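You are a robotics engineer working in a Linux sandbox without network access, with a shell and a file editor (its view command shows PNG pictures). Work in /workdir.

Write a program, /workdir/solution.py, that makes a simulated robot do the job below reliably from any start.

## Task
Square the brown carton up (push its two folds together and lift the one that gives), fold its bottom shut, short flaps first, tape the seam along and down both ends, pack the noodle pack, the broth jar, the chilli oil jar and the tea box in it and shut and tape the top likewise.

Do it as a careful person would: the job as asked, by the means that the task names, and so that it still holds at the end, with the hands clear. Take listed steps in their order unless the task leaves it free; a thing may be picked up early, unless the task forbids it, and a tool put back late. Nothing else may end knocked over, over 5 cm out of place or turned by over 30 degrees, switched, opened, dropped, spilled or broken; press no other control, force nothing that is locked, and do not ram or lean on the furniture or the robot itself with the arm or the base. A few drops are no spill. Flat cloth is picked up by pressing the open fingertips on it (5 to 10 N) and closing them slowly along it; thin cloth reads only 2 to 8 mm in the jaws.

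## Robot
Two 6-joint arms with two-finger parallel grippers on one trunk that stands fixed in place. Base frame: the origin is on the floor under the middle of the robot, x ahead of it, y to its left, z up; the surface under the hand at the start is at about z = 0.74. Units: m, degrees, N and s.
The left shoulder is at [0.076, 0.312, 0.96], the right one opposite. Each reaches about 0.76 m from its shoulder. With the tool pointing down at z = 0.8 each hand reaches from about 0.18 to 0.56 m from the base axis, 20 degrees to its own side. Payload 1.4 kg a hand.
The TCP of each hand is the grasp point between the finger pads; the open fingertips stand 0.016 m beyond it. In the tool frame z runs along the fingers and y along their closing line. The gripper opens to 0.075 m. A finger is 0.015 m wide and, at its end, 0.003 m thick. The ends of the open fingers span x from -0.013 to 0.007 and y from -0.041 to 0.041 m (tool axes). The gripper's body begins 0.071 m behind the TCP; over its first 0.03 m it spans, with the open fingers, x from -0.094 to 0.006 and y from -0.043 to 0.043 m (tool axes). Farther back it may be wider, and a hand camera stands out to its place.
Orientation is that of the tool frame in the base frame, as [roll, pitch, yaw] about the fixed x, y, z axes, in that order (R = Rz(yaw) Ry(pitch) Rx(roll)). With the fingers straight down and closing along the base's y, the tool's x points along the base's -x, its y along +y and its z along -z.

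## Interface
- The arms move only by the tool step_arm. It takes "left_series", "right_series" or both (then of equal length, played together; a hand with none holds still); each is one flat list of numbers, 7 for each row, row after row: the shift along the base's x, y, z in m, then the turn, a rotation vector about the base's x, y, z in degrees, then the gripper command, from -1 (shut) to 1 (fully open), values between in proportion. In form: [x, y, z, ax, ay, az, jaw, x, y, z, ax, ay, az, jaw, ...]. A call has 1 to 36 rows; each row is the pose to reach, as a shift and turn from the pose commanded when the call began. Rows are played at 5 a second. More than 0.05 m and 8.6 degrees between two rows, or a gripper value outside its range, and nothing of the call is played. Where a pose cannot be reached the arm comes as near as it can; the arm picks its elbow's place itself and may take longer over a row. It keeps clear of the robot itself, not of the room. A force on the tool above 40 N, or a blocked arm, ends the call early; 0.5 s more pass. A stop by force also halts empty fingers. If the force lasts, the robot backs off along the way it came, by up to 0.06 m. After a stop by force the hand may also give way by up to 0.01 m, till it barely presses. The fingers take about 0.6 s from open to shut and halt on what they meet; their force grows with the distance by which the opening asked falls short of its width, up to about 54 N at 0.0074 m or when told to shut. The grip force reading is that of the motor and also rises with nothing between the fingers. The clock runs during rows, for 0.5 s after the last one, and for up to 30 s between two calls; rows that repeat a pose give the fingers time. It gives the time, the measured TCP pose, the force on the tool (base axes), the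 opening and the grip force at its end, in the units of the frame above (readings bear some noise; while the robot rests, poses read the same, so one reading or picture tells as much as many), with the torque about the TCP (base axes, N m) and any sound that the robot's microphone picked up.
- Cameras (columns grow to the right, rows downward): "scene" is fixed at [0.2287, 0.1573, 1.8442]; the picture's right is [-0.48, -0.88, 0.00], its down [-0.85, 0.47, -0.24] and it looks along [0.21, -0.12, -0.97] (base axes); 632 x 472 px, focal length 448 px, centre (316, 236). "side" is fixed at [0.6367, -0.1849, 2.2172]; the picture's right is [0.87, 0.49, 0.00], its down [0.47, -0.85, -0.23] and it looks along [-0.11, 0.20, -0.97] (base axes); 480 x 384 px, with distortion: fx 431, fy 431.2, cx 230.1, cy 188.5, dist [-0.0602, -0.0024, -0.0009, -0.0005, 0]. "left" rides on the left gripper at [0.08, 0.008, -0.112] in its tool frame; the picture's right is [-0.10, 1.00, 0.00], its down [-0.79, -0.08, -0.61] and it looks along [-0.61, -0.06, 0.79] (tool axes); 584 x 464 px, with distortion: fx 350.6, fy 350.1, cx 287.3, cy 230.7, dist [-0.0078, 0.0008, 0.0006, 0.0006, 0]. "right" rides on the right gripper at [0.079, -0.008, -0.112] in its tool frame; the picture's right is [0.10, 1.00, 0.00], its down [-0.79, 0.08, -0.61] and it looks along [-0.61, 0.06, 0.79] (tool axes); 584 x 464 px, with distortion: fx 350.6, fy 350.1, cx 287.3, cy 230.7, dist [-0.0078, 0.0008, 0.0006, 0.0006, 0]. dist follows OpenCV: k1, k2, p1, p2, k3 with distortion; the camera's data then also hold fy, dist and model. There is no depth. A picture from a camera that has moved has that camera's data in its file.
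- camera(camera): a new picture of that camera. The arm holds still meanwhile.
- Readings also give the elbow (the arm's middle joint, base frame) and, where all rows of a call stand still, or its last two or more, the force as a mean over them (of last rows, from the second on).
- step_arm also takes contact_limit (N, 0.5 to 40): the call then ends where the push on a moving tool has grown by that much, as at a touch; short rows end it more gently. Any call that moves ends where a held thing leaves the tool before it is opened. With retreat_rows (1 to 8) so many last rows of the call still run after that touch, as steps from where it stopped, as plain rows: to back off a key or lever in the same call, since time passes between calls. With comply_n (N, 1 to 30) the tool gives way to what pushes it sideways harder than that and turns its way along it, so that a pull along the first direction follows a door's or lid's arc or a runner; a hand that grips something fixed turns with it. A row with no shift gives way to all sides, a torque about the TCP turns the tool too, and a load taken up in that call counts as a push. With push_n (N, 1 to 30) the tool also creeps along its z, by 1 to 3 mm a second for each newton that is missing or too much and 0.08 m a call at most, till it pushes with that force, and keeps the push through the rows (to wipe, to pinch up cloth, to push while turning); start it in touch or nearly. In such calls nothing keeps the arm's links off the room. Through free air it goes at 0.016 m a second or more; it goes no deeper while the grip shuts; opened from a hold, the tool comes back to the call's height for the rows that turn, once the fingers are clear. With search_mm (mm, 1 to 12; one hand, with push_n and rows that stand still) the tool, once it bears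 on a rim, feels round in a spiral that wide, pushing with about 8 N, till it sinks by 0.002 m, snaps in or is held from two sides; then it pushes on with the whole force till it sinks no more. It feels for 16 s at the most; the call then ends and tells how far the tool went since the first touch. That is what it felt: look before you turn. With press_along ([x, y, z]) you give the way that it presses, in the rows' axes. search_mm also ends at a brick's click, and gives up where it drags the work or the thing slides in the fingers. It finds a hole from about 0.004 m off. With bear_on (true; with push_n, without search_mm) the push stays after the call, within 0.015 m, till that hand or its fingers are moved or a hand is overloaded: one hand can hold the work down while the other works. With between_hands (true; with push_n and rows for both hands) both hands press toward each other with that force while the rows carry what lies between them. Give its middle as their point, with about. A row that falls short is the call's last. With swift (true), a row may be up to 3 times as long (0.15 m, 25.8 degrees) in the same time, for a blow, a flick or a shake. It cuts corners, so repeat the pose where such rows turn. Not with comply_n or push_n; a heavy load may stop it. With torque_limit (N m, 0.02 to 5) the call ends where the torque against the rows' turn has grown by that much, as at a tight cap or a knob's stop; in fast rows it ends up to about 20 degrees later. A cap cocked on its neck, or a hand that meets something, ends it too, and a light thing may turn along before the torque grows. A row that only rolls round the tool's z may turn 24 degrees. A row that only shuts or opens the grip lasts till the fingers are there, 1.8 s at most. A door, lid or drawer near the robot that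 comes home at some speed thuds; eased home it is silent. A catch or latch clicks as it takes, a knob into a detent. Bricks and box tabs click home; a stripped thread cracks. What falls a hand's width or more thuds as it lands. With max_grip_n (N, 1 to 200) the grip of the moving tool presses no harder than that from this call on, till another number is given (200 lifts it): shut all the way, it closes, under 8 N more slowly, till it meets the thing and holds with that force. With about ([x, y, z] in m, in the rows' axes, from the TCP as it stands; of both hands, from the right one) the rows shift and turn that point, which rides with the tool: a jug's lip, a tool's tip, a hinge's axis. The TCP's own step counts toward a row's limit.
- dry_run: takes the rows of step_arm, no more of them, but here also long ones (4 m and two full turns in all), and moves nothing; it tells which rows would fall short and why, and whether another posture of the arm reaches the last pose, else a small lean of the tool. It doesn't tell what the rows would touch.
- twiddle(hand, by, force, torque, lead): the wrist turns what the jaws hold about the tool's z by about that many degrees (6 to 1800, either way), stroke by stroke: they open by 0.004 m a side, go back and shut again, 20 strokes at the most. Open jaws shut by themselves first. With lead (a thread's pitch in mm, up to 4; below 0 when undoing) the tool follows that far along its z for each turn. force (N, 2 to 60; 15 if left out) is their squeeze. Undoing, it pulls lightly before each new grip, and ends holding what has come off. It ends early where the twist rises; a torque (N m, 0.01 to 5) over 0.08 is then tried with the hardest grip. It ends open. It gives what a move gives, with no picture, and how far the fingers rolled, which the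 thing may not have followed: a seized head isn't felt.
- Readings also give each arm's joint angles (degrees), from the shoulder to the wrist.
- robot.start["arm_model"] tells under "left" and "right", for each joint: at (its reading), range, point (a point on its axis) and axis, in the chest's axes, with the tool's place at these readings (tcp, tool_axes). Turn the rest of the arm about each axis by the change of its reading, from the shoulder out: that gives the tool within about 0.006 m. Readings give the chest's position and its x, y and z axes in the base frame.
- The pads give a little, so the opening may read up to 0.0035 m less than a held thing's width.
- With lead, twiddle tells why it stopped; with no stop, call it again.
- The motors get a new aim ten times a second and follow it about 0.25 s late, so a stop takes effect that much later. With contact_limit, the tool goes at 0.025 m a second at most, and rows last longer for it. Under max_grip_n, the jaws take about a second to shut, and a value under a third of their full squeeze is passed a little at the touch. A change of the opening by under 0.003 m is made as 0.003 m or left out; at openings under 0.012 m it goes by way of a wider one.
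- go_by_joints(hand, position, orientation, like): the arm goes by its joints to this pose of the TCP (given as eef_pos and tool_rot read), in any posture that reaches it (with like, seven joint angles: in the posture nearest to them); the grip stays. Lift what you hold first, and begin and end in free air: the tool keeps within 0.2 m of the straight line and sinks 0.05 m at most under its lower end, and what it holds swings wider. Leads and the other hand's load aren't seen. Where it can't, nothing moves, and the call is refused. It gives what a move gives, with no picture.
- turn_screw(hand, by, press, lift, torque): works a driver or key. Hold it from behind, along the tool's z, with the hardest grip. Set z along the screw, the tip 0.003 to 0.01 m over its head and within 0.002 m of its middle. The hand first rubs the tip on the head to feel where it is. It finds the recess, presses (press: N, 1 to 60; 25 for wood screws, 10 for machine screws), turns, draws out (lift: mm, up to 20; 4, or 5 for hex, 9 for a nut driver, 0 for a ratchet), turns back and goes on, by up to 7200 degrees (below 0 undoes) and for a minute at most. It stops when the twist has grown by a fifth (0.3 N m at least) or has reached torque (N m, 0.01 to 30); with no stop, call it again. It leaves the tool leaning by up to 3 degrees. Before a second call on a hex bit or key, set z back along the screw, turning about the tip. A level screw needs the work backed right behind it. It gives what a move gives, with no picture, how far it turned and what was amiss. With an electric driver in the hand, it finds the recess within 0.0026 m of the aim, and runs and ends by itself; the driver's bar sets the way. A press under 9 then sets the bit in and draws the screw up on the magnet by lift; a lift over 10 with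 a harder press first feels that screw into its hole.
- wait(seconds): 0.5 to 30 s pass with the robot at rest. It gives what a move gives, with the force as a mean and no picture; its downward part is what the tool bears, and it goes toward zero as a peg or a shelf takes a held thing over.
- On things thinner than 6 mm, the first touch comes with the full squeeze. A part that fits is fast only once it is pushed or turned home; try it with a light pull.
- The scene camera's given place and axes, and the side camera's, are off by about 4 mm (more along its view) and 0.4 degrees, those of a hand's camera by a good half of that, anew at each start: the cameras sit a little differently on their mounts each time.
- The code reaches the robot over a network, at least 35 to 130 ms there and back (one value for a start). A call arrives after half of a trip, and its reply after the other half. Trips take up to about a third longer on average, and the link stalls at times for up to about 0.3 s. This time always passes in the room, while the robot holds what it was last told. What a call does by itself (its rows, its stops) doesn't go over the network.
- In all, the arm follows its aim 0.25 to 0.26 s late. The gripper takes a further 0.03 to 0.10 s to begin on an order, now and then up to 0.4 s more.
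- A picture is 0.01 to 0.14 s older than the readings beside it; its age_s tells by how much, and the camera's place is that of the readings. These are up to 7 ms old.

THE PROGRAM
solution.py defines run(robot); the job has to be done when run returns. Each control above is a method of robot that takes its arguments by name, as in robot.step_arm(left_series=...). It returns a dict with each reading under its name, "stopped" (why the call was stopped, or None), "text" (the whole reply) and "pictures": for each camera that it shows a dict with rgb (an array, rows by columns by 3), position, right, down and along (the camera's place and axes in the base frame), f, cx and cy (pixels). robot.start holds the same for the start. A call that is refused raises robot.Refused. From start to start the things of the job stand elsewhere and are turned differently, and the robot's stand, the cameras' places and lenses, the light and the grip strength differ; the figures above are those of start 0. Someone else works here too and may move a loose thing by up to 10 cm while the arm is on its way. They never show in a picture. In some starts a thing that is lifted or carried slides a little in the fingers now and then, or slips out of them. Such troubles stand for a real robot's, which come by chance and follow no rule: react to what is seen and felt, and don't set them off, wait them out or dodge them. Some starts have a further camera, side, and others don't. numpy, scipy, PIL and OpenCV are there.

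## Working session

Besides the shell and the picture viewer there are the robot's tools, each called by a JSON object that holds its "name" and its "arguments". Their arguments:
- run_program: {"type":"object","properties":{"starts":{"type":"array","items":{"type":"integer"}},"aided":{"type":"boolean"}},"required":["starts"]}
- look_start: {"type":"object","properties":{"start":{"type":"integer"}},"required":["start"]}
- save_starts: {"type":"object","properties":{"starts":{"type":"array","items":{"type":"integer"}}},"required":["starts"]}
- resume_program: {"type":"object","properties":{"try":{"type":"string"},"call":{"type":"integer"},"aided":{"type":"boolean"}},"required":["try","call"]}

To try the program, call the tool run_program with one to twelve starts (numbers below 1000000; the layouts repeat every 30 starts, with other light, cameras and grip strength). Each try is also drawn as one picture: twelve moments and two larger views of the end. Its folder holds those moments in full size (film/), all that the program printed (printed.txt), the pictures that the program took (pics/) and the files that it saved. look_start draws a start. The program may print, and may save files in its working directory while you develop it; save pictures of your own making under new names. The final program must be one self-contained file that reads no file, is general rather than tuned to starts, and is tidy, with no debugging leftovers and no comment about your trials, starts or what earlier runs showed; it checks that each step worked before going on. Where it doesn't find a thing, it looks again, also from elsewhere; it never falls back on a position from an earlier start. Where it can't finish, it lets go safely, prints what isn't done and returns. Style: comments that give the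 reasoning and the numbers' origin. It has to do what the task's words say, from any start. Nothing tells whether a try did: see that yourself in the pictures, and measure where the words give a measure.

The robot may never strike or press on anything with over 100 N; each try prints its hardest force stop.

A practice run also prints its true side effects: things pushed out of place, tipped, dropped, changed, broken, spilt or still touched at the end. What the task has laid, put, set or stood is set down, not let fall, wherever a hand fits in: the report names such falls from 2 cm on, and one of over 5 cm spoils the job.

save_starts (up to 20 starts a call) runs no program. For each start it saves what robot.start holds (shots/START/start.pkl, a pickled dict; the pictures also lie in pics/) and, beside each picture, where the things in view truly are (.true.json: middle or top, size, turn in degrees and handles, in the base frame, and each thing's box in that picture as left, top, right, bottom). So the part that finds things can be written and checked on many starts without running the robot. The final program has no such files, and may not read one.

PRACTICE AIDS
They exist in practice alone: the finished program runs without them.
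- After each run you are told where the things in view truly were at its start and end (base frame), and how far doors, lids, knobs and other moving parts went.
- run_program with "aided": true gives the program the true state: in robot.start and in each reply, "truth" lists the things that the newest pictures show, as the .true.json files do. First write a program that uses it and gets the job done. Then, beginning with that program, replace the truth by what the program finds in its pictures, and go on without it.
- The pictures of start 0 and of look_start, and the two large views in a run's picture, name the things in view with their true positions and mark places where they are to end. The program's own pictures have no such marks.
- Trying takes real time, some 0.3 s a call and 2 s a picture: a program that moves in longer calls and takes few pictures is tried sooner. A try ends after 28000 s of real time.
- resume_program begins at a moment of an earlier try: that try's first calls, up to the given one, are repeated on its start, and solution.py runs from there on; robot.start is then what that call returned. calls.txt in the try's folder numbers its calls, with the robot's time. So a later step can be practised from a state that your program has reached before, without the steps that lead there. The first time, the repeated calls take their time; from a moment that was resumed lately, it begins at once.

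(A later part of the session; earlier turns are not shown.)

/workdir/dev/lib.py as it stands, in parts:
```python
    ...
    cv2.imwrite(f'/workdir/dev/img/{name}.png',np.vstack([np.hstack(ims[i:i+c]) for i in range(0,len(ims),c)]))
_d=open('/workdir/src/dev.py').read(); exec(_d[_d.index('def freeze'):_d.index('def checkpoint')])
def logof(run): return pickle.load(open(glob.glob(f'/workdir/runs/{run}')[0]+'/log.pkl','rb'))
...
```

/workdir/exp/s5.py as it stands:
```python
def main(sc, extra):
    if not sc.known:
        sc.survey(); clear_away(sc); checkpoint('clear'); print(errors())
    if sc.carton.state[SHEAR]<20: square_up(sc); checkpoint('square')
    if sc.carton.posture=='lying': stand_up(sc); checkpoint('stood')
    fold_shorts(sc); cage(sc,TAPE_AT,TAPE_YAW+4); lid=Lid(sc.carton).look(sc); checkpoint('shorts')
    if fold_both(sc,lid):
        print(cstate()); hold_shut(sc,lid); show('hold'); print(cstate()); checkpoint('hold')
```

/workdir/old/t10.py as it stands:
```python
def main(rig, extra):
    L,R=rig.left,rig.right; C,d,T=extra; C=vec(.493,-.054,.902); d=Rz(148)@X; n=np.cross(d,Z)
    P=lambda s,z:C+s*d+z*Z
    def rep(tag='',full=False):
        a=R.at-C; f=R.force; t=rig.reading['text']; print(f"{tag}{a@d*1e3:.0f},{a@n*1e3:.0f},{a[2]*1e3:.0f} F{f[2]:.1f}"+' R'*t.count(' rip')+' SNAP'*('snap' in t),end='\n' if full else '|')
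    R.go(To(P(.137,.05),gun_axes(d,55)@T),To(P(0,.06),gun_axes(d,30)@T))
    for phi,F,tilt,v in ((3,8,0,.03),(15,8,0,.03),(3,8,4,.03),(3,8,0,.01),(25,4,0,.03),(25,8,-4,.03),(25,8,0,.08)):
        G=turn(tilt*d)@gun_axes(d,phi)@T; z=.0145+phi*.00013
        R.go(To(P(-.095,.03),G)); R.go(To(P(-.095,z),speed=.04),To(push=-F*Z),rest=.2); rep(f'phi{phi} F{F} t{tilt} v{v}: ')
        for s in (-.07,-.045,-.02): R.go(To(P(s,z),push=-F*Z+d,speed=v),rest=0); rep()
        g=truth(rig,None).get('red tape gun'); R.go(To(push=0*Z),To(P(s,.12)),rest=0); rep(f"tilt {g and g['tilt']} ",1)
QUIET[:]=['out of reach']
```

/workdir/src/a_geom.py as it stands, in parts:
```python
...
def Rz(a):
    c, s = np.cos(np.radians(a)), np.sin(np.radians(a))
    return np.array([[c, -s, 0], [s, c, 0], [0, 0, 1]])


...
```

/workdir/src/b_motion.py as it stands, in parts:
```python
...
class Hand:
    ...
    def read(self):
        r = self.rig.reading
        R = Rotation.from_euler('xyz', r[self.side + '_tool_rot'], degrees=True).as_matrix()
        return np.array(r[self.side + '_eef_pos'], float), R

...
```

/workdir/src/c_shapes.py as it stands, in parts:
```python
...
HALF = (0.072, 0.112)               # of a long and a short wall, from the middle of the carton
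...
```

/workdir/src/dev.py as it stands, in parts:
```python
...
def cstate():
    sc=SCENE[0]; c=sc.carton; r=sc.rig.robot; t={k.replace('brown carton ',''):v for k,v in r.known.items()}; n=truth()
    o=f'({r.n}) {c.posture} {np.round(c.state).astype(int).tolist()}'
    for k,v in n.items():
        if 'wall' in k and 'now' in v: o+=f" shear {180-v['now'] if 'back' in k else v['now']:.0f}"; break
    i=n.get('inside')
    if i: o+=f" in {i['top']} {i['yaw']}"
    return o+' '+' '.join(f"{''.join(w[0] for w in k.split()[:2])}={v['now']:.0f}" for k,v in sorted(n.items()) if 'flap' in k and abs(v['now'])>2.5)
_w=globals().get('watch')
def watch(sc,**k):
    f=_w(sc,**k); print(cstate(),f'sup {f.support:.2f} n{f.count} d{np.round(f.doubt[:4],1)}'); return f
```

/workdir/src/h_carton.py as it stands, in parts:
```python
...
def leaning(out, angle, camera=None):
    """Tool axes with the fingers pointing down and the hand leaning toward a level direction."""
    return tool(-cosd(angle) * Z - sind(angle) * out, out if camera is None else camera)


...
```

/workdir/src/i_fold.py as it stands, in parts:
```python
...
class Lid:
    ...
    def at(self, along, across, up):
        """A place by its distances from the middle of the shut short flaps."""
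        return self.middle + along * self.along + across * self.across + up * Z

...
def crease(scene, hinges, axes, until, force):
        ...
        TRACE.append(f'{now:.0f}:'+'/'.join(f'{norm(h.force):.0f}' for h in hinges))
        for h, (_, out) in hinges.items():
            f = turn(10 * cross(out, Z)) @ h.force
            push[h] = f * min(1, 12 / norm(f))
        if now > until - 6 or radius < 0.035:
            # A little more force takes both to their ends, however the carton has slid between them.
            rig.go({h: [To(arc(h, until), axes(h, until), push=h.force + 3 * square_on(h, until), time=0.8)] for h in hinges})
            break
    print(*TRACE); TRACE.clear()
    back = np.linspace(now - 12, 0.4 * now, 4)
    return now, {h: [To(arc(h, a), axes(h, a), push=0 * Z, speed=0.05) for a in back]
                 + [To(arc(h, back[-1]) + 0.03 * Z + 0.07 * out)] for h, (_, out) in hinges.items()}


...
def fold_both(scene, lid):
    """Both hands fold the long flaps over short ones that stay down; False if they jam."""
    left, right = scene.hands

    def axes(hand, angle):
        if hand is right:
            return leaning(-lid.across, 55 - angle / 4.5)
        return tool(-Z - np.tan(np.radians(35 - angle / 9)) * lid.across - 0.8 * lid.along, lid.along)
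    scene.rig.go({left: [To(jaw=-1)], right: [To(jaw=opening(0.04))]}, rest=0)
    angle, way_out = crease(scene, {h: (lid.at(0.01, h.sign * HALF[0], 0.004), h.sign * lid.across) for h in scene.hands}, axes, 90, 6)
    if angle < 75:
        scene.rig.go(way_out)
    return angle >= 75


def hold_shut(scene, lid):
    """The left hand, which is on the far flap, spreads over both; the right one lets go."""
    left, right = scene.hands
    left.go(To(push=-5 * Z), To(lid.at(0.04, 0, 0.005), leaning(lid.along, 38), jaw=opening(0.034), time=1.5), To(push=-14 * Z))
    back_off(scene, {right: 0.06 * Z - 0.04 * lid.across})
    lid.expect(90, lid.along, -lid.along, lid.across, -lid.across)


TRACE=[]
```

```bash
cd /workdir && cat src/b_motion.py src/h_carton.py
```

```text
# ---------------------------------------------------------------- moving


class Stuck(Exception):
    """A step cannot be done."""


class Lost(Stuck):
    """A thing is not where, or not as, it should be."""


class Slipped(Stuck):
    """A hand has lost what it held."""


class Hand:
    """One arm: where it is meant to be, and what is commanded to get it there.

    Joint angles are kept as the robot reads them, places as they truly are. The command leads
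    the wanted angles by the friction's lag and by the bend that the wanted push needs, so a path
    is given as places and forces of a working point of the tool.
    """

    def __init__(self, rig, side):
        self.rig, self.side, self.sign = rig, side, SIDE[side]
        self.error = np.zeros(len(ARM_SPREAD))
        self.jaw = opening(self.width)
        self.point = TIP
        self.load = (0.0, TCP)      # the weight held, and where in the tool's axes it hangs
        self.held = None
        self.adopt()

    def adopt(self):
        """Take the measured pose as the commanded one, as the robot does after a stop."""
        self.cmd, self.q = self.read, self.measured
        self.lead, self.sag, self.push = np.zeros(6), np.zeros(6), np.zeros(3)

    def droop(self, q):
        """Degrees by which the load bends the joints."""
        return np.degrees(self.load[0] * jacobian(self.side, q, self.load[1])[2] / SPRING)

    def pose(self, q):
        return true_pose(self.side, q, self.error, self.load)

    def solve(self, p, R):
        """Read joint angles that truly bring the TCP to a pose, or None."""
        back = turn(-self.error[9:12])
        base = mount(self.side)
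        q = ik(self.side, base + back @ (p - base - self.error[6:9] / 1000), back @ R)
        return None if q is None else q - joint_error(self.side, q - self.error[:6], self.error, self.load)

    @property
    def read(self):
        r = self.rig.reading
        R = Rotation.from_euler('xyz', r[self.side + '_tool_rot'], degrees=True).as_matrix()
        return np.array(r[self.side + '_eef_pos'], float), R

    @property
    def measured(self):
        """Joint angles from the pose's reading, which is finer than their own."""
        q = ik(self.side, *self.read)
        return np.delete(self.rig.reading[self.side + '_joint angles'], 2) if q is None else q

    @property
    def tcp(self):
        return self.pose(self.measured)

    @property
    def at(self):
        """Measured place of the working point."""
        p, R = self.tcp
        return p + R @ self.point

    @property
    def aim(self):
        """Wanted place of the working point."""
        p, R = self.pose(self.q)
        return p + R @ self.point

    @property
    def R(self):
        return self.pose(self.q)[1]

    @property
    def width(self):
        return self.rig.reading[self.side + '_width']

    @property
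    def holds(self):
        """Whether the jaws, told to shut, are kept apart by something."""
        return self.width > 0.012

    @property
    def force(self):
        """What the working point pushes with, from the joints' bend."""
        q = self.measured
        torque = SPRING * np.radians(ik(self.side, *self.cmd) - q - self.lead - self.droop(q))
        return np.linalg.lstsq(jacobian(self.side, q, self.point).T, torque, rcond=None)[0]

    def joints(self, p, R):
        """Joint angles that bring the working point to p; at the edge of reach the tool leans."""
        q = self.solve(p - R @ self.point, R)
        if q is not None and (LIMITS[0] <= q).all() and (q <= LIMITS[1]).all():
            return q

        def miss(q):
            there, axes = self.pose(q)
            return np.r_[5000 * (there + axes @ self.point - p), turn_of(axes @ R.T)]
        first = np.clip(self.q if q is None else q, LIMITS[0] + 0.1, LIMITS[1] - 0.1)
        fit = least_squares(miss, first, bounds=LIMITS, xtol=1e-5)
        if norm(fit.fun) > 40:
            raise Stuck(f'the {self.side} arm does not reach {np.round(p, 3)}')
        return fit.x

    def path(self, *stops):
        """A function of time giving (joints, push, jaw) along the stops, and its duration."""
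        legs, q, p, R, push, jaw = [], self.q, self.aim, self.R, self.push, self.jaw
        for s in stops:
            if s.q is None:
                p1, R1 = p if s.p is None else s.p, R if s.R is None else s.R
                swing = None
            else:
                p1, R1 = self.pose(s.q)
                p1 = p1 + R1 @ self.point
                swing = (self.joints(p, R) if q is None else q, s.q)
            push1 = push if s.push is None else np.asarray(s.push, float)
            jaw = jaw if s.jaw is None else s.jaw
            rv = turn_of(R1 @ R.T)
            time = s.time or max(0.2, norm(p1 - p) / s.speed, norm(rv) / s.spin,
                                 norm(push1 - push) / 15)
            legs.append((time, p, p1, R, rv, push, push1, jaw, swing))
            q, p, R, push = s.q, p1, R1, push1

        def sample(t):
            for leg in legs:
                if t <= leg[0] + 1e-6 or leg is legs[-1]:
                    break
                t -= leg[0]
            time, p0, p1, R0, rv, f0, f1, jaw, swing = leg
            k = min(1.0, t / time)
            if swing:
                q = swing[0] + k * (swing[1] - swing[0])
            else:
                q = self.joints(p0 + k * (p1 - p0), turn(k * rv) @ R0)
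            return q, f0 + k * (f1 - f0), jaw
        return sample, sum(leg[0] for leg in legs)

    def command(self, q, push, lead, sag):
        J = jacobian(self.side, q, self.point)
        bend = J.T @ push / SPRING
        # With the tool 0.1 m behind its command at a light push, the robot takes the arm for blocked.
        most = max(0.088, 0.006 * norm(push))
        bend = np.degrees(bend) * most / max(most, norm(J @ bend))
        q = np.clip(q + bend + lead + sag, RANGE[:, 0] + 0.7, RANGE[:, 1] - 0.7)
        return fk(self.side, q)

    def rows(self, samples):
        """States (joints, push, jaw, lead, sag, commanded pose) for the samples of a path."""
        out, last, lead = [], self.q, self.lead
        missing = self.sag - self.droop(self.q)         # a new load is taken up over a few rows
        for q, push, jaw in samples:
            lead = np.clip(lead + 4 * (q - last), -np.maximum(STICK, -lead), np.maximum(STICK, lead))
            missing = missing * max(0.0, 1 - 3 / (abs(missing).sum() + 1e-9))
            sag = self.droop(q) + missing
            out.append((q, push, jaw, lead, sag, self.command(q, push, lead, sag)))
            last = q
        return out

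    def go(self, *stops, **how):
        return self.rig.go({self: stops}, **how)


class To:
    """A stop on a path: a pose, or joint angles to swing to; what is left out stays as it was."""

    def __init__(self, p=None, R=None, push=None, jaw=None, speed=0.15, spin=35, time=None, q=None):
        self.p, self.R, self.push, self.jaw, self.q = p, R, push, jaw, q
        self.speed, self.spin, self.time = speed, spin, time


def opening(width):
    """The jaw command for an opening in m."""
    return float(np.clip(width / 0.0375 - 1, -1, 1))


class Rig:
    """The robot with its two hands."""

    def __init__(self, robot):
        self.robot, self.reading = robot, robot.start
        self.hands = self.left, self.right = Hand(self, 'left'), Hand(self, 'right')
        self.heard = ''             # the replies to the last path, which name its sounds

    def go(self, paths, rest=0.2, **options):
        """Play the hands' paths together; False if the robot stopped them."""
        plans = {h: h.path(*stops) for h, stops in paths.items()}
        duration = max(t for _, t in plans.values())
        count = int(np.ceil(duration * 5 - 1e-6))
        for _ in range(8):
            times = duration * np.arange(1, count + 1) / count
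            rows = {h: h.rows([f(t) for t in times]) for h, (f, _) in plans.items()}
            excess = max(self.longest_step(h, r) for h, r in rows.items())
            if excess <= 1:
                break
            count = int(np.ceil(count * min(excess * 1.05, 2)))
        else:
            raise Stuck('a path is too abrupt for the arm')
        still = int(round(rest * 5))
        return self.play({h: r + r[-1:] * still for h, r in rows.items()}, **options)

    @staticmethod
    def longest_step(hand, rows):
        """The longest step between rows, as a share of what the robot takes (0.05 m, 8.6 degrees)."""
        poses = [hand.cmd] + [r[-1] for r in rows]
        return max(max(norm(b[0] - a[0]) / 0.048, norm(turn_of(b[1] @ a[1].T)) / 8.2)
                   for a, b in zip(poses, poses[1:]))

    def play(self, rows, **options):
        total = len(next(iter(rows.values())))
        first, self.heard = 0, ''
        while first < total:
            # A call's turns count from its start, so it must not turn by half a circle or more.
            last = min(first + 36, total)
            while any(norm(turn_of(r[i][-1][1] @ h.cmd[1].T)) > 150
                      for h, r in rows.items() for i in range(first, last)):
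                last -= 1
            series = {}
            for h, r in rows.items():
                p0, R0 = h.cmd
                series[h.side + '_series'] = [
                    float(x) for _, _, jaw, _, _, (p, R) in r[first:last]
                    for x in (*(p - p0), *turn_of(R @ R0.T), jaw)]
                h.q, h.push, h.jaw, h.lead, h.sag, h.cmd = r[last - 1]
            self.reading = self.robot.step_arm(**series, **options)
            self.heard += self.reading['text']
            if self.reading['stopped'] or 'out of reach' in self.reading['text']:
                for h in rows:
                    h.adopt()
                return False
            first = last
        return True

    def settle(self, *hands, within=0.002, tries=3):
        """In free air: nudge each joint that friction left short until the point is in place."""
        for _ in range(tries):
            rows = {}
            for h in hands:
                if norm(h.at - h.aim) > within:
                    miss = h.q - h.measured
                    same_way = miss * h.lead > 0
                    lead = np.where(same_way, h.lead + miss, np.sign(miss) * STICK * 0.9)
                    lead = np.clip(np.where(abs(miss) > 0.12, lead, h.lead), -3, 3)
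                    rows[h] = [(h.q, h.push, h.jaw, lead, h.sag, h.command(h.q, h.push, lead, h.sag))] * 2
            if not rows or not self.play(rows):
                return

    def wait(self, seconds):
        self.reading = self.robot.wait(seconds=seconds)


# ---------------------------------------------------------------- setting the carton up

# Where the arms have the most slack: to square the carton, to fold and pack it, and to tape it.
FLAT_AT, FOLD_AT, TAPE_AT = vec(0.42, 0, TABLE), vec(0.35, 0, TABLE), vec(0.48, -0.04, TABLE)
TAPE_YAW = 146                      # the seam then points at the left shoulder


def leaning(out, angle, camera=None):
    """Tool axes with the fingers pointing down and the hand leaning toward a level direction."""
    return tool(-cosd(angle) * Z - sind(angle) * out, out if camera is None else camera)


def from_above(hand, p):
    """Tool axes as nearly upright as the reach to a point on the table allows."""
    back = level(mount(hand.side) - p)
    return leaning(unit(back), np.interp(norm(back), (0.4, 0.6), (5, 27)))


def back_off(scene, shifts):
    """Hands that press on something ease off where they are, then move by given shifts."""
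    scene.rig.go({h: [To(h.at, push=0 * Z, time=0.6), To(h.at + shift, speed=0.1)] for h, shift in shifts.items()})


def watch(scene, **free):
    """See where the carton is; its walls' angle and its flaps' may be left open by some degrees."""
    spread = scene.carton.spread.copy()
    spread[SHEAR], spread[BOTTOM:TOP], spread[TOP:] = (free.get(k, 0) for k in ('shear', 'bottom', 'top'))
    try:
        return scene.locate(scene.carton, spread)
    except Lost:
        hands = [h for h in scene.hands if not h.held]
        scene.rest(*hands)
        return scene.locate(scene.carton, spread, hands)


def drag(scene):
    """Slide the flat carton under two fingertips to the middle, its bottom flaps toward the robot."""
    carton, (left, right) = scene.carton, scene.hands
    spots = block(np.linspace(-0.15, 0.15, 11), np.linspace(-0.09, 0.09, 7), (0,))
    for _ in range(10):
        watch(scene)
        shift, twist = level(FLAT_AT - carton.centre), wrap(-90 - carton.yaw)
        if norm(shift) < 0.02 and abs(twist) < 6:
            return
        # Only the middle has been cleared for swinging it round.
        twist = np.clip(twist, *vec(-1, 1) * (65 if norm(shift) < 0.04 else 10))
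        tracks = np.array([level(carton.centre + k * shift, TABLE + 0.008) + spots @ Rz(carton.yaw + k * twist).T
                           for k in np.linspace(0, 1, 5)])
        # The tips grip card only when steep, so they go where they stay near their shoulders,
        # over the table, and far enough apart for the hands.
        far = [np.linalg.norm(tracks[..., :2] - mount(h.side)[:2], axis=2).max(0).clip(0.45)
               + (0.28 - tracks[..., 0].min(0)).clip(0) * 9 for h in scene.hands]
        apart = (tracks[:, :, None, 1] - tracks[:, None, :, 1]).min(0)
        cost = np.maximum(far[0][:, None], far[1]) + 5 * (0.15 - apart).clip(0) - 0.2 * apart
        ways = {h: tracks[:, k] for h, k in zip(scene.hands, np.unravel_index(cost.argmin(), cost.shape))}
        left.point = right.point = TIP
        scene.reach({h: (w[0] + 0.035 * Z, from_above(h, w[0])) for h, w in ways.items()}, jaw=-1)
        scene.rig.go({h: [To(w[0], speed=0.06), To(push=-7 * Z)] for h, w in ways.items()}, rest=0)
        # Pressed with 7 N, it takes 2.5 N to slide.
        time = max(0.3, *(norm(w[1] - w[0]) / 0.07 for w in ways.values()))
        scene.rig.go({h: [To(b, from_above(h, b), push=-7 * Z + 2.5 * (b - a) / (norm(b - a) + 0.001), time=time)
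                          for a, b in zip(w, w[1:])] for h, w in ways.items()})
        back_off(scene, {h: 0.07 * Z + 0.04 * h.sign * Y for h in scene.hands})
        carton.put(carton.centre + shift, carton.yaw + twist)
    raise Stuck('the flat carton cannot be brought to the middle')


def open_out(scene, height):
    """Push the flat carton's folds together and lift the right one; False if it did not give.

    The right tip meets its fold at a height over the table, on the upper of the two layers. The creases spring back by about 47 degrees, so the walls go on to 135.
    """
    carton, rig, (left, right) = scene.carton, scene.rig, scene.hands
    u, v = Rz(carton.yaw)[:, :2].T
    middle, out = level(carton.centre), {left: -u, right: u}
    folds = {h: middle + (LONG + SHORT) / 2 * out[h] for h in out}
    left.point = right.point = TIP
    scene.reach({h: (level(folds[h] + 0.025 * out[h], TABLE + 0.035),
                     tool(-sind(50) * out[h] + 0.1 * v - cosd(50) * Z, -v)) for h in out}, jaw=-1)
    rig.go({h: [To(level(h.aim, TABLE - 0.002), push=-2 * Z, speed=0.04)] for h in out}, rest=0.4)
    z = {left: left.at[2] + 0.0015, right: right.at[2] + height}
    rig.go({h: [To(level(folds[h] + 0.02 * out[h], z[h]), push=0 * Z)] for h in out})
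    rig.settle(left, right, within=0.001)
    rig.go({left: [To(level(folds[left], z[left]), push=4 * u - Z, speed=0.03)],
            right: [To(level(folds[right], z[right]), push=-4 * u, speed=0.03)]}, rest=0.6)
    corner, fold = left.at, right.at
    hinge = fold - SHORT * u

    def arc(angle):
        return hinge + (SHORT - 0.005) * (cosd(angle) * u + sind(angle) * Z) + 0.005 * cosd(min(angle, 90)) * u
    # Nearly flat, the push has next to no lever, so it starts hard and eases as the walls rise.
    steps = ((0, 19), (7, 19), (14, 17), (22, 12), (30, 8), (42, 4))
    done = rig.go({left: [To(corner, push=force * u - 2 * Z, time=1.2) for _, force in steps],
                   right: [To(arc(angle), push=-force * u, time=1.2) for angle, force in steps]})
    # At 42 degrees the folds are 23 mm nearer; a tip that has slipped off is far from its path.
    nearer = norm(fold - corner) - norm(right.at - left.at)
    if not done or nearer < 0.012 or max(norm(h.at - h.aim) for h in out) > 0.025:
        back_off(scene, {h: 0.06 * Z + 0.03 * out[h] for h in out})
        return False
    rig.go({left: [To(push=2 * u - 2 * Z)],
            right: [To(arc(a), push=-2 * (sind(a) * u - cosd(a) * Z), speed=0.07) for a in range(55, 136, 10)]})
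    rig.wait(12)                    # the creases creep for about 10 s
    right.go(*[To(arc(a), push=0 * Z, speed=0.05) for a in range(125, 64, -10)])
    back_off(scene, {h: 0.06 * out[h] + 0.04 * Z for h in out})
    carton.state[SHEAR] = 88
    carton.put(hinge - LONG / 2 * u, carton.yaw)
    return True


def square_up(scene):
    carton = scene.carton
    for height in (0.006, 0.007, 0.005, 0.008, 0.006, 0.004):
        drag(scene)
        if open_out(scene, height):
            watch(scene, shear=15)
            if carton.state[SHEAR] > 70:
                return
            break
    raise Stuck('the carton does not open out')


def stand_up(scene):
    """Pinch the upper bottom flap and swing the tube onto its top end."""
    carton, (left, right) = scene.carton, scene.hands

    def pinch(frame, pitch):
        # The fingers slant in from the right, which keeps the wrist clear of its ends.
        return frame @ tool(cosd(35) * (Ry(-pitch) @ -Z) + sind(35) * Y, -Y)
    frame = Rz(carton.yaw + 90)
    top = carton.centre + frame @ vec(0, -SHORT / 2 * cosd(carton.state[SHEAR]), HALF[0])
    p, R = top + frame @ vec(-HINGE[0] - 0.05, -0.02, 0.015), pinch(frame, 65)
    right.point = TCP
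    scene.travel({left: resting(left), right: right.joints(p - 0.06 * R[:, 2], R)}, jaw=1)
    right.go(To(p, speed=0.06))
    scene.rig.settle(right)
    right.go(To(jaw=-1, time=1), rest=0.6, max_grip_n=20)
    end = FOLD_AT + vec(HALF[0], -0.02, 0.208)
    # It rolls over its far edge, and goes sideways only once it hangs: a drag would shear it.
    aside = p[1] + 0.005 - end[1]
    right.go(*[To(end + vec(x, y, z), pinch(np.eye(3), pitch), speed=0.08, spin=25) for pitch, x, y, z in (
        (45, -0.035, aside, 0.012), (20, -0.015, aside, 0.04), (0, 0, aside, 0.03), (-3, 0, 0, 0.02))],
        To(end - 0.003 * Z, push=-2 * Z, speed=0.03), rest=0.4)
    right.go(To(right.at, push=0 * Z), To(jaw=opening(0.04), time=0.8), To(right.at - 0.06 * right.R[:, 2], speed=0.08))
    carton.posture = 'bottom up'
    carton.put(FOLD_AT, -90)
    watch(scene, shear=15, bottom=4)


# ---------------------------------------------------------------- the standing carton


def seam(carton):
    """The level directions along the seam, to the left, and across it, away from the robot."""
    along = Rz(wrap(carton.yaw - 90, 180) + 90) @ X
    return along, cross(along, Z)


def cage(scene, place, yaw, diagonal=None):
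    """Take two opposite corners between the open fingers and slide the carton to a place.

    Yaw is the seam's heading there. The left hand takes the far corner if the diagonal is 1 and
    the near one if it is -1; by default, that which keeps the hands most nearly side by side.
    """
    carton, rig = scene.carton, scene.rig
    start, first = level(carton.centre), heading(seam(carton)[0])
    diagonal = diagonal or (1 if first + yaw > 180 else -1)
    # The tips go 20 mm under the walls' top, and the hands lean enough to clear standing flaps.
    z, width = carton.centre[2] + HINGE[1] - 0.02, 0.055

    def hold(hand, k, gap=0.0, skew=0.0):
        now = first + k * (yaw - first)
        frame = Rz(now) @ np.diag([hand.sign, -hand.sign * diagonal, 1])
        # The wrists have slack only when they lean to their own sides, however the corner faces.
        slant = np.clip(diagonal * (now - 90 - 8 * hand.sign), 21, 65)
        corner = frame @ vec(HALF[1] + skew, HALF[0], 0)
        p = corner + frame @ vec(gap - width / 2 * sind(slant), gap - width / 2 * cosd(slant), 0)
        return (level(start + k * (place - start) + p, z), leaning(frame @ Rz(slant) @ X, 49),
                -2.5 * unit(corner))
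    # Where the walls are not yet square, the corners stand out along the seam.
    skew = SHORT / 2 * abs(cosd(carton.state[SHEAR]))
    for hand in scene.hands:
        hand.point = TIP - 0.013 * X        # the fingertips' upper edge, which leads
    scene.reach({h: hold(h, 0, 0.02, skew)[:2] for h in scene.hands}, jaw=opening(width))
    rig.go({h: [To(hold(h, 0, 0, skew)[0], speed=0.05), To(*hold(h, 0), time=1)] for h in scene.hands}, rest=0.4)
    time = max(0.2, norm(level(place - start)) / 0.07 / 4, abs(yaw - first) / 20 / 4)
    rig.go({h: [To(*hold(h, k), time=time) for k in (0.25, 0.5, 0.75, 1)] for h in scene.hands}, rest=0.6)
    back_off(scene, {h: hold(h, 1, 0.025)[0] - hold(h, 1)[0] + 0.015 * Z for h in scene.hands})
    carton.put(place, carton.yaw + yaw - first)
```

```bash
cd /workdir && cat dev/t7.py dev/t9.py dev/t10.py; cat dev/sim.py
```

```text
exec(open('/workdir/dev/sim.py').read())
show=lambda *a:None; cstate=lambda:''; checkpoint=lambda *a:None
sc=ckof('055_start22','stood'); print(sc.carton.state)
_go=Rig.go
def go(self,paths,**k):
    r=_go(self,paths,**k); a,b=[body(h,h.q,h.width) for h in self.hands]
    g=(cdist(a[0],b[0])-a[1][:,None]-b[1]).min()
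    if g<.05: print('arms',round(g*1000),[f.name+str(f.lineno) for f in __import__('traceback').extract_stack() if '/src/' in f.filename][-2:])
    return r
Rig.go=go
exec(open('/workdir/exp/'+sys.argv[1]).read())
main(sc,None); report(12)
exec(open('/workdir/dev/lib.py').read())
sc=ckof('058_start22','shorts'); L,R=sc.hands; sc.carton.put(TAPE_AT,-34); lid=Lid(sc.carton); d,n=lid.along,lid.across
def B(h,p,Rt,w,point=TIP):
    q=h.solve(p-Rt@point,Rt); return (body(h,q,w) if q is not None else None),slack(q)
def gap(a,b): return 1000*(cdist(a[0],b[0])-a[1][:,None]-b[1]).min()
def flap(b,side,angs):
    o=9
    for a in angs:
        e=turn(a*cross(side*n,Z)); s=Solid(slab(lid.at(0,side*.072,.004)+e@(.035*Z),.214*d,e@(.07*Z),e@(.004*n))); o=min(o,s.gap(*b))
    return 1000*o
piv=lid.at(.09,-.03,-.01)
Ls=[B(L,piv,leaning(d,45)@Rz(-a),.075,vec(.007,.0405,.016))[0] for a in (18,50,82)]
print('hold')
for cam in (200,225,250,275,295):
  for lean,t in ((200,18),(230,22)):
    b,s=B(R,lid.at(-.07,.025,-.005),leaning(Rz(lean)@X,t,Rz(cam)@X),0)
    if b: print(cam,lean,t,f'slack {s:.0f} gap {min(gap(b,l) for l in Ls):.0f} near {flap(b,-1,(0,20,40,55)):.0f} far {flap(b,1,(0,)):.0f}')
print('clamp')
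def Lf(s,a,k,m): e=turn(a*cross(n,Z)); return B(L,lid.at(s,.072,.004)+e@(.056*Z+.005*n),tool(-Z-np.tan(np.radians(35-a*m))*n-k*d,d),0)
for sR,t,cam,lean in ((-.025,22,236,236),(-.045,22,236,236),(-.045,32,236,236),(-.045,32,260,250),(-.045,32,215,250),(-.045,32,190,250)):
    b,s=B(R,lid.at(sR,-.038,.004),leaning(Rz(lean)@X,t,Rz(cam)@X),0)
    print(sR,t,cam,lean,f'slack {s:.0f} straddle {gap(b,Ls[2]):.0f} far {flap(b,1,(0,20,40,60)):.0f} L', [[round(gap(b,Lf(sL,a,k,m)[0])) for a in (45,90)] for sL,k,m in ((.045,.8,.25),(.06,1,.11))],'hold',round(gap(b,B(L,lid.at(.05,0,.006),leaning(d,40),.034)[0])))
exec(open('/workdir/dev/lib.py').read())
sc=ckof('058_start22','shorts'); L,R=sc.hands; sc.carton.put(TAPE_AT,-34); lid=Lid(sc.carton); d,n=lid.along,lid.across
def B(h,p,Rt,w,point=TIP):
    q=h.solve(p-Rt@point,Rt); return (body(h,q,w) if q is not None else None),slack(q)
def gap(a,b): return 1000*(cdist(a[0],b[0])-a[1][:,None]-b[1]).min()
def flap(b,side,angs):
    o=9
    for a in angs:
        e=turn(a*cross(side*n,Z)); s=Solid(slab(lid.at(0,side*.072,.004)+e@(.035*Z),.214*d,e@(.07*Z),e@(.004*n))); o=min(o,s.gap(*b))
    return 1000*o
piv=lid.at(.09,-.03,-.01)
Ls=[B(L,piv,leaning(d,45)@Rz(-a),.075,vec(.007,.0405,.016))[0] for a in (18,50,82)]

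for psi in (0,-10,10):
  Ls=[B(L,piv,leaning(Rz(psi)@d,46)@Rz(-a),.075,vec(.007,.0405,.016))[0] for a in (18,50,82)]
  print('psi',psi,'L-far',[round(flap(l,1,(0,))) for l in Ls])
  for cam,lean,t in ((236,236,26),(250,245,28),(265,255,28),(275,260,32),(250,265,32)):
    b,s=B(R,lid.at(-.075,.022,-.005),leaning(Rz(lean)@X,t,Rz(cam)@X),0)
    if b: print(' ',cam,lean,t,f'slack {s:.0f} gap {min(gap(b,l) for l in Ls):.0f} near {flap(b,-1,(0,20,40,55)):.0f} far {flap(b,1,(0,)):.0f}')
# ideal offline robot: catches planning/reach errors. usage: exec after lib; sc=ideal(ckof(...))
exec(open('/workdir/dev/lib.py').read())
CLOCK=[0]; LOW={}
def _play(self,rows,**o):
    r=dict(self.reading); CLOCK[0]+=.5+.2*len(next(iter(rows.values())))
    who=[f for f in __import__('traceback').extract_stack() if '/src/' in f.filename and 'b_motion' not in f.filename][-1]
    for h,rr in rows.items():
        k=(who.name,who.lineno,h.side[0]); LOW[k]=min(LOW.get(k,99),min(slack(x[0]) for x in rr))
        h.q,h.push,h.jaw,h.lead,h.sag,h.cmd=rr[-1]; p,R=fk(h.side,h.q)
        r[h.side+'_eef_pos']=p; r[h.side+'_tool_rot']=Rotation.from_matrix(R).as_euler('xyz',degrees=True)
        w=(h.jaw+1)*.0375; r[h.side+'_width']=max(w,WIDTH.get(h.side,0)) if h.jaw<-.9 else w
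    r['stopped']=None; r['text']=''; self.reading=r; self.heard=' rip snap'; return True
WIDTH={}
Rig.play=_play; Rig.wait=lambda s,seconds:CLOCK.__setitem__(0,CLOCK[0]+seconds)
class _F: good=True; support=1
def _fol(self,t,*a,**k): f=_F(); f.state=t.state; return f
Scene.follow=_fol; Scene.locate=_fol; Scene.shoot=lambda *a,**k:None
_pick=pick
def pick(sc,h,t,pose,g):
    WIDTH[h.side]=g.width; return _pick(sc,h,t,pose,g)
_fl=forget_load
def forget_load(h): WIDTH.pop(h.side,0); _fl(h)
_route=Room.route
def route(self,a,b,w):
    r=_route(self,a,b,w)
    if r is None: print('no route',self.hand.side,'gaps',np.round(self.gaps(a,w)*1000),np.round(self.gaps(b,w)*1000),'alone' if self.other is None else '',np.round(a),np.round(b))
    return r
Room.route=route
def report(lim=5): print('t',round(CLOCK[0]),{k:round(v) for k,v in LOW.items() if v<lim})
def why(room,q,w):
    P,r=body(room.hand,q,w); o=[]
    for i,s in enumerate(room.solids):
        g=(P@s.planes[:,:3].T+s.planes[:,3]).max(1)-r
        if g.min()<.012: k=g.argmin(); p,R=room.hand.pose(q); o.append(f"{['platform','pole','shL','shR','leaflet','wallR','wallL'][i] if i<7 else i-7}:{g.min()*1000:.0f}@{np.round(R.T@(P[k]-p)*1000).astype(int)}")
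    return ' '.join(o)
def route(self,a,b,w):
    r=_route(self,a,b,w)
    if r is None and self.other is not None: print('no route',self.hand.side,'from',np.round(self.gaps(a,w)*1000),why(self,a,w),'to',np.round(self.gaps(b,w)*1000),why(self,b,w))
    return r
Room.route=route
```

```bash
cd /workdir && cat src/f_scene.py src/e_plan.py
```

```text
# ---------------------------------------------------------------- the scene


class Scene:
    """The things on the table, the cameras that find them, and the arms' ways between them."""

    def __init__(self, robot):
        self.rig = Rig(robot)
        self.hands = self.left, self.right = self.rig.hands
        self.cameras = {name: Camera(name, picture, getattr(self.rig, name, None))
                        for name, picture in robot.start['pictures'].items()}
        self.fixed = [c for c in self.cameras.values() if not c.hand]
        self.carton, self.gun = Carton(), tape_gun()
        self.goods = [packet('noodle pack', (0.115, 0.05, 0.042), 'cream', 180, 0.8),
                      jar('broth jar', 0.052, 0.066, 'brown', 'gold', 1.2),
                      jar('chilli oil jar', 0.044, 0.058, 'red', 'black', 0.9),
                      packet('tea box', (0.048, 0.048, 0.06), 'green', 90, 0.5)]
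        self.known = []             # the things whose place is known
        self.sides = [-0.55, 0.55]  # no wall is nearer than the robot's stand needs
        self.rng = np.random.default_rng(0)

    def parts(self, *but):
        return [p for t in self.known if t not in but and t.grip is None for p in t.parts()]

    def other(self, hand):
        return self.right if hand is self.left else self.left

    def room(self, hand, *but, alone=False, back=0.66):
        return Room(hand, self.parts(*but), None if alone else self.other(hand), self.sides, back)

    def note(self, thing, state):
        """Take in where a thing was found. The table reaches on beyond it."""
        thing.state = state
        self.known += [] if thing in self.known else [thing]
        y = np.vstack(thing.parts())[:, 1]
        self.sides = [min(self.sides[0], y.min() - 0.07), max(self.sides[1], y.max() + 0.07)]

    # ---- travelling

    def travel(self, goals, jaw=None, but=(), **options):
        """Swing hands through free air to joint angles, together if they keep to their sides."""
        def stops(hand, route):
            widths = [] if jaw is None else [To(jaw=jaw, time=0.2)]
            # The arm cuts corners, so it halts at each.
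            return widths + [s for q in route for s in (To(q=q, speed=0.22, spin=60), To(q=q, time=0.2))]

        def plan(hand, alone=False):
            width = max(hand.width, 0 if jaw is None else (jaw + 1) * 0.0375)
            return self.room(hand, *but, alone=alone, **options).route(hand.q, goals[hand], width)

        def inmost(hand, route):
            swept = [q for a, b in zip([hand.q] + route, route) for q in np.linspace(a, b, 5)]
            return min((hand.sign * p[:, 1] - r).min() for p, r in (body(hand, q, hand.width) for q in swept))
        for _ in range(2 * len(goals)):
            routes = {h: plan(h, True) for h in goals} if len(goals) == 2 else {}
            if not routes or None in routes.values() or sum(inmost(h, r) for h, r in routes.items()) < 0.05:
                routes = next(({h: r} for h, r in ((h, plan(h)) for h in goals) if r), None)
            if not routes:
                raise Stuck(f'there is no clear way for the {next(iter(goals)).side} arm')
            starts = {h: h.q for h in routes}
            done = self.rig.go({h: stops(h, r) for h, r in routes.items()})
            if any(h.held and not h.holds for h in routes):
                raise Slipped
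            if done:
                goals = {h: q for h, q in goals.items() if h not in routes}
            elif self.rig.reading['stopped']:
                self.rig.go({h: [To(q=h.q + (q - h.q) * min(1, 0.04 / (stride(q, h.q) + 1e-6)))] for h, q in starts.items()})
                break
            if not goals:
                return
        raise Stuck('something is in the way of an arm')

    def reach(self, poses, **options):
        """Bring hands' working points to poses through free air."""
        self.travel({h: h.joints(*pose) for h, pose in poses.items()}, **options)
        self.rig.settle(*poses)

    def rest(self, *hands, **options):
        self.travel({h: resting(h) for h in hands or self.hands}, **options)

    # ---- looking

    def shoot(self, camera, thing=None):
        picture = self.rig.robot.camera(camera=camera.name)['pictures'][camera.name]
        view = View(camera, self.hands, camera.joints(picture) if camera.hand else None)
        view.hide(self.parts())
        view.develop(picture['rgb'])
        view.hide(self.parts(thing))
        return view

    def glance(self, thing, count=2):
        """Pictures from the cameras that should show the most of a thing's outline."""
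        shares = {}
        for camera in self.cameras.values():
            view = View(camera, self.hands)
            view.hide(self.parts(thing))
            shares[camera] = view.worth(thing)
        best = sorted(shares, key=shares.get, reverse=True)[:count]
        return [self.shoot(c, thing) for c in best if c is best[0] or shares[c] > 0.3 * shares[best[0]]]

    def peek(self, hand, target, thing, distances):
        """A picture of a place from a hand's camera that is brought there, or None."""
        options = viewpoints(self.room(hand), target, distances, 12, self.rng)
        for q in sorted(options, key=lambda q: stride(q, hand.q))[:4]:
            try:
                self.travel({hand: q})
            except Stuck:
                continue
            return self.shoot(self.cameras[hand.side], thing)
        return None

    def follow(self, thing, views, spread):
        """The best fit at a thing's last place or within the 10 cm that someone may move it."""
        fit = Fit(thing, views, thing.state, spread)
        if fit.good and fit.support > 0.8:
            return fit
        yaws = thing.yaw + np.arange(-45, 46, 7.5) if thing.period else [0]
        score, state = search(thing, views, thing.state, 0.13, yaws)
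        moved = Fit(thing, views, state, spread)
        return moved if score > 0.2 and moved.good and (moved.count > fit.count or not fit.good) else fit

    def discover(self, thing, views):
        """The best fit of a thing anywhere on the table, or None."""
        best, merit = None, 0.15
        for view in views:
            view.hide(self.parts(thing))
        for place in blobs(thing, views, 5):
            state = np.r_[1000 * place, 0 if thing.state is None else thing.state[2:]]
            centre = thing.pose(state)[0]
            near = sorted((v for v in views if v.shows(centre)), key=lambda v: -v.worth(thing, state))[:3]
            if not near:
                continue
            _, state = search(thing, near, state, 0.02 + 0.4 * thing.size[0], np.arange(0, thing.period or 1, 15))
            score, state = search(thing, near, state, 0.03, state[2] + np.arange(-10, 11, 5) * bool(thing.period))
            if score > merit:
                fit = Fit(thing, near, state, thing.spread)
                if fit.good and score * fit.support > merit:
                    best, merit = fit, score * fit.support
        return best

    def locate(self, thing, spread=None, free=()):
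        """See where a thing is now; if need be, the free hands go and look. Gives the fit."""
        spread = thing.spread if spread is None else spread
        views = self.glance(thing)
        for attempt in range(4):
            fit = self.follow(thing, views, spread)
            if fit.good:
                thing.state = fit.state
                return fit
            if not free:
                break
            hand = sorted(free, key=lambda h: -h.sign * thing.centre[1])[attempt // 2 % len(free)]
            view = self.peek(hand, thing.centre, thing, (0.26 + thing.size[0] / 2, 0.45))
            views = ([view] if view else []) + [self.shoot(c, thing) for c in self.fixed[:1]]
        raise Lost(f'the {thing.name} is not to be seen')

    def find(self, things, views, free):
        """Look for things all over the table: in given views, then with the free hands' cameras."""
        places = [vec(x, y, TABLE) for x, y in ((0.5, -0.38), (0.5, 0.33), (0.48, 0), (0.68, -0.2),
                                                (0.68, 0.2), (0.33, -0.3), (0.33, 0.3), (0.55, -0.5))]
        self.known = [t for t in self.known if t not in things]
        while True:
            for thing in things:
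                fit = thing not in self.known and self.discover(thing, views)
                if fit:
                    self.note(thing, fit.state)
            missing = [t.name for t in things if t not in self.known]
            if not missing:
                return
            if not places:
                raise Stuck('not found: ' + ', '.join(missing))
            place = min(places, key=lambda p: sum(v.shows(p) for v in views))
            places = [p for p in places if p is not place]
            view = self.peek(max(free, key=lambda h: h.sign * place[1]), place, None, (0.35, 0.5))
            views = views + [self.shoot(c) for c in self.fixed[:1]] + ([view] if view else [])

    def survey(self):
        """Find the flat carton, calibrate arms and cameras on it, then find the other things."""
        carton = self.carton
        self.rest(jaw=1)
        for _ in range(3):
            views = [self.shoot(c) for c in self.fixed]
            self.find([carton], views, self.hands)
            self.orient(views)
            for thing in [self.gun] + self.goods:       # known things are left out of its outline
                fit = thing not in self.known and self.discover(thing, views)
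                if fit:
                    self.note(thing, fit.state)
            for view in views:
                view.hide(self.parts(carton))
            before = Fit(carton, views, carton.state, carton.spread)
            for hand in self.hands:
                views += self.circle(hand)
            after = self.follow(carton, [self.shoot(c, carton) for c in self.fixed], carton.spread)
            if before.good and norm(after.state[:3] - before.state[:3]) > 4:
                continue                                # someone moved it meanwhile
            shares = calibrate(carton, views)
            if np.median(shares) > 0.6:
                self.orient(views)
                self.find([self.gun] + self.goods, views + [self.shoot(c) for c in self.fixed], self.hands)
                return
        raise Stuck('the cameras do not agree on where the carton is')

    def circle(self, hand, count=8):
        """Pictures of the carton from arm postures that differ as much as they can."""
        options = np.array(viewpoints(self.room(hand), self.carton.centre, (0.3, 0.5), 150, self.rng))
        chosen, views = [hand.q], []
        for _ in range(count):
            apart = cdist(options / options.std(0), np.array(chosen) / options.std(0)).min(1)
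            chosen.append(options[apart.argmax()])
        chosen = chosen[1:]
        while chosen:
            q = chosen.pop(int(np.argmin([stride(q, hand.q) for q in chosen])))
            try:
                self.travel({hand: q})
            except Stuck:
                continue
            views.append(self.shoot(self.cameras[hand.side], self.carton))
        self.rest(hand)
        return views

    def orient(self, views):
        """The flat carton's outline fits either way round; the dark slots between its flaps tell."""
        def darkness(state):
            p, R = self.carton.pose(state)
            # The upper layer is a short wall and then a long one; its slots lie between them.
            slots = block(((SHORT - LONG) / 2,), np.r_[-0.105:-0.05:12j, 0.05:0.105:12j], (CARD,))
            depths = []
            for view in views:
                at = view.pixels(p + (slots[:, None] + np.linspace(-0.016, 0.016, 17)[:, None] * X) @ R.T)
                columns, rows = np.moveaxis(np.round(at[view.inside(at).all(1)]).astype(int), -1, 0)
                light = view.colour[rows, columns, 2][(view.hidden[rows, columns] == 0).all(1)]
                depths += list(np.median(light, 1) - light.min(1))
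            return np.mean(depths) if depths else 0
        self.carton.state = max((self.carton.state + np.r_[0, 0, a, np.zeros(9)] for a in (0, 180)), key=darkness)
        self.carton.state[2] = wrap(self.carton.yaw + 90) - 90


# ---------------------------------------------------------------- keeping clear


class Solid:
    """A convex obstacle."""

    def __init__(self, corners):
        self.planes = np.unique(np.round(ConvexHull(corners).equations, 6), axis=0)
        self.low, self.high = corners.min(0), corners.max(0)

    def gap(self, points, radii):
        return float(((points @ self.planes[:, :3].T + self.planes[:, 3]).max(1) - radii).min())


# The robot's own stand, pole and shoulders, which it refuses to come near.
STAND = [Solid(part) for part in (block((-0.3, 0.17), (-0.45, 0.45), (0.6, 0.865)), drum(-0.04, 0, (0.8, 2), 0.09),
                                  drum(0.06, 0.3, (0.8, 1.02), 0.13), drum(0.06, -0.3, (0.8, 1.02), 0.13))]
HAND_DOTS = {}


def body(hand, q, width):
    """Balls that cover the arm from the elbow on, the hand, and what it holds."""
    step = int(round(width / 0.005))
    if step not in HAND_DOTS:
        HAND_DOTS[step] = dots(gripper(step * 0.005), 0.02)
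    points = HAND_DOTS[step]
    if hand.held:
        points = np.vstack([points, placed([hand.held.dots], *hand.held.grip)[0]])
    p, R = hand.pose(q)
    centres, radii = limbs(hand.side, q + hand.error[:6])
    return np.vstack([centres[6:], p + points @ R.T]), np.r_[radii[6:], np.zeros(len(points))]


class Room:
    """What one arm has to keep clear of."""

    # From things and from the other arm; and from the table enough to pass over a packet or a
    # jar, in case someone has moved one.
    MARGIN = vec(0.02, 0.05, 0.085)

    def __init__(self, hand, parts, other, sides, back):
        # Beyond the things stands the leaflet, leaning back, and there may be walls at the sides.
        bounds = [np.vstack([block((back, 1.5), (-1, 1), (TABLE,)), block((back + 0.12, 1.5), (-1, 1), (1.04,))]),
                  block((-1, 2), (-2, sides[0]), (0, 2)), block((-1, 2), (sides[1], 2), (0, 2))]
        self.hand, self.solids = hand, STAND + [Solid(p) for p in bounds + parts]
        self.margin = self.MARGIN if not hand.held else vec(0.02, 0.05, 0.03)       # a load goes low
        self.other = None if other is None else body(other, other.q, other.width)

    def gaps(self, q, width):
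        """Clearances from things, from the other arm and from the table, up to 0.1 m."""
        points, radii = body(self.hand, q, width)
        low, high = points.min(0) - 0.1, points.max(0) + 0.1
        things = min([0.1] + [s.gap(points, radii) for s in self.solids
                              if (s.low < high).all() and (s.high > low).all()])
        arm = 0.1
        if self.other and abs(np.median(self.other[0][:, 1]) - np.median(points[:, 1])) < 0.6:
            arm = (cdist(points[::2], self.other[0][::2]) - radii[::2, None] - self.other[1][::2]).min()
        return vec(things, min(arm, 0.1), min((points[:, 2] - radii).min() - TABLE, 0.1))

    def clear(self, route, width, care):
        """Whether swinging through a list of joint angles keeps a share of the margins.

        The ends may be nearer than that to something, if the route leads away from it.
        """
        legs = [np.linspace(a, b, int(stride(a, b) / 0.025) + 2)[1:] for a, b in zip(route, route[1:])]
        steps = np.vstack([route[0], *legs])
        gone = np.r_[0, np.cumsum([stride(a, b) for a, b in zip(steps, steps[1:])])]
        first, last = self.gaps(route[0], width), self.gaps(route[-1], width)
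        for k in sorted(range(1, len(steps) - 1), key=lambda k: k % 4):
            need = np.minimum.reduce([care * self.margin, first + 0.1 * care * gone[k],
                                      last + 0.1 * care * (gone[-1] - gone[k])])
            if (self.gaps(steps[k], width) < need - 0.004).any():
                return False
        return True

    def route(self, start, goal, width):
        """The shortest clear route by way of poses above, behind or beside its ends, or None."""
        hand = self.hand

        def ways_out(q):
            p, R = hand.pose(q)
            shifts = [0.06 * Z, 0.13 * Z, 0.22 * Z, -0.07 * R[:, 2], 0.1 * (Z - R[:, 2]),
                      0.08 * (Z + hand.sign * Y), 0.08 * (Z - X), 0.16 * Z + 0.1 * (hand.sign * Y - X)]
            found = [hand.solve(p + shift, R) for shift in shifts]
            # Where the tool cannot keep its direction, the shoulder alone lifts it.
            found += [q - vec(0, 15, 0, 0, 0, 0), q - vec(0, 25, 10, 0, 0, 0)]
            return [[]] + [[w] for w in found if slack(w) > 3]
        routes = [[start] + out + middle + into + [goal] for out in ways_out(start)
                  for middle in ([], [resting(hand)]) for into in ways_out(goal)]
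        routes.sort(key=lambda r: sum(stride(a, b) + 0.03 for a, b in zip(r, r[1:])))
        return next((r[1:] for care in (1, 0.5) for r in routes if self.clear(r, width, care)), None)


def stride(a, b):
    """About how far the hand goes between two sets of joint angles (each with its lever in m)."""
    return norm(np.radians(b - a) * vec(0.4, 0.4, 0.35, 0.25, 0.18, 0.12))


def resting(hand):
    """Joint angles with the hand raised and aside, out of the cameras' way."""
    return ik(hand.side, vec(0.3, 0.39 * hand.sign, 1.03), Rz(20 * hand.sign) @ Ry(-10) @ DOWN)


def viewpoints(room, target, distances, count, rng):
    """Joint angles, clear of everything, from which the hand's camera sees a point from above."""
    hand, found = room.hand, []
    # The fingers leave the view free from 4 to 37 degrees off their own direction.
    sight = tool(vec(-sind(22), 0, cosd(22)), X)
    for _ in range(60 * count):
        ray = unit(np.r_[rng.normal(size=2) * 0.6, -1])
        R = tool(ray, rng.normal(size=3)) @ sight.T
        q = hand.solve(target - rng.uniform(*distances) * ray - R @ vec(0.08, 0, -0.112), R)
        if ray[2] < -0.6 and slack(q) > 8 and (room.gaps(q, hand.width) >= Room.MARGIN + 0.01).all():
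            found.append(q)
            if len(found) == count:
                break
    return found
```

```bash
cd /workdir && python3 - <<'E'
import re
s=open('src/i_fold.py').read()
s=s.replace("""            return leaning(-lid.across, 55 - angle / 4.5)
""","""            return leaning(Rz(angle / 8) @ -lid.across, 55 - angle / 4.5, Rz(-angle / 5) @ -lid.across)
""")
s=s.replace("{h: (lid.at(0.01, h.sign * HALF[0], 0.004), h.sign * lid.across) for h in scene.hands}, axes, 90, 6)",
"{h: (lid.at(0.005 + 0.035 * h.sign, h.sign * HALF[0], 0.004), h.sign * lid.across)\n                                    for h in scene.hands}, axes, 90, 6)")
s=s.replace("{right: 0.06 * Z - 0.04 * lid.across}","{right: 0.04 * Z - 0.06 * lid.across - 0.03 * lid.along}")
open('src/i_fold.py','w').write(s)
E
OMP_NUM_THREADS=1 python3 dev/t7.py s5.py 2>&1 | tail -20
```

```text
[362.196  21.831 -90.539  72.83   -0.803  -0.151   1.518   1.106   0.      0.      0.      0.   ]
arms 44 ['fold_shorts94', 'crease57']
arms 32 ['fold_shorts94', 'crease57']
arms 25 ['fold_shorts94', 'crease57']
arms 25 ['fold_shorts94', 'crease57']
arms 31 ['fold_shorts94', 'crease57']
arms 31 ['fold_shorts94', 'crease68']
14:3/3 28:3/3 42:3/3 56:3/3 70:3/3 84:3/3 98:3/3 112:3/3 126:3/3 140:3/3 152:3/3

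arms 35 ['fold_both115', 'crease57']
arms 32 ['fold_both115', 'crease57']
arms 31 ['fold_both115', 'crease57']
arms 31 ['fold_both115', 'crease68']
14:6/6 28:6/6 42:6/6 56:6/6 70:6/6 84:6/6 90:6/6

arms 11 ['hold_shut125', 'go171']

t 77 {('travel', 61, 'l'): 8, ('travel', 61, 'r'): 8, ('cage', 184, 'l'): 10, ('cage', 184, 'r'): 12, ('back_off', 21, 'r'): 9, ('fold_shorts', 93, 'r'): 9}
```

```bash
cd /workdir && sed -i 's/To(lid.at(0.04, 0, 0.005), leaning(lid.along, 38)/To(lid.at(0.05, 0, 0.005), leaning(lid.along, 38)/' src/i_fold.py && python3 - <<'E'
s=open('/workdir/src/dev.py').read()
s=s.replace("""    f=_w(sc,**k); print(cstate(),f'sup {f.support:.2f} n{f.count} d{np.round(f.doubt[:4],1)}'); return f""",
"""    f=_w(sc,**k); note(cstate(),f'sup {f.support:.2f} n{f.count} d{np.round(f.doubt[:4],1)}'); return f
def note(*a):
    print(*a,file=open('notes.txt','a'))""")
open('/workdir/src/dev.py','w').write(s)
s=open('/workdir/src/i_fold.py').read()
s=s.replace("print(*TRACE)","note(*TRACE)")
open('/workdir/src/i_fold.py','w').write(s)
s=open('/workdir/dev/t7.py').read()
s=s.replace("show=lambda","note=lambda *a:None; show=lambda")
open('/workdir/dev/t7.py','w').write(s)
E
./mk s5.py
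```

```text
(no output)
```

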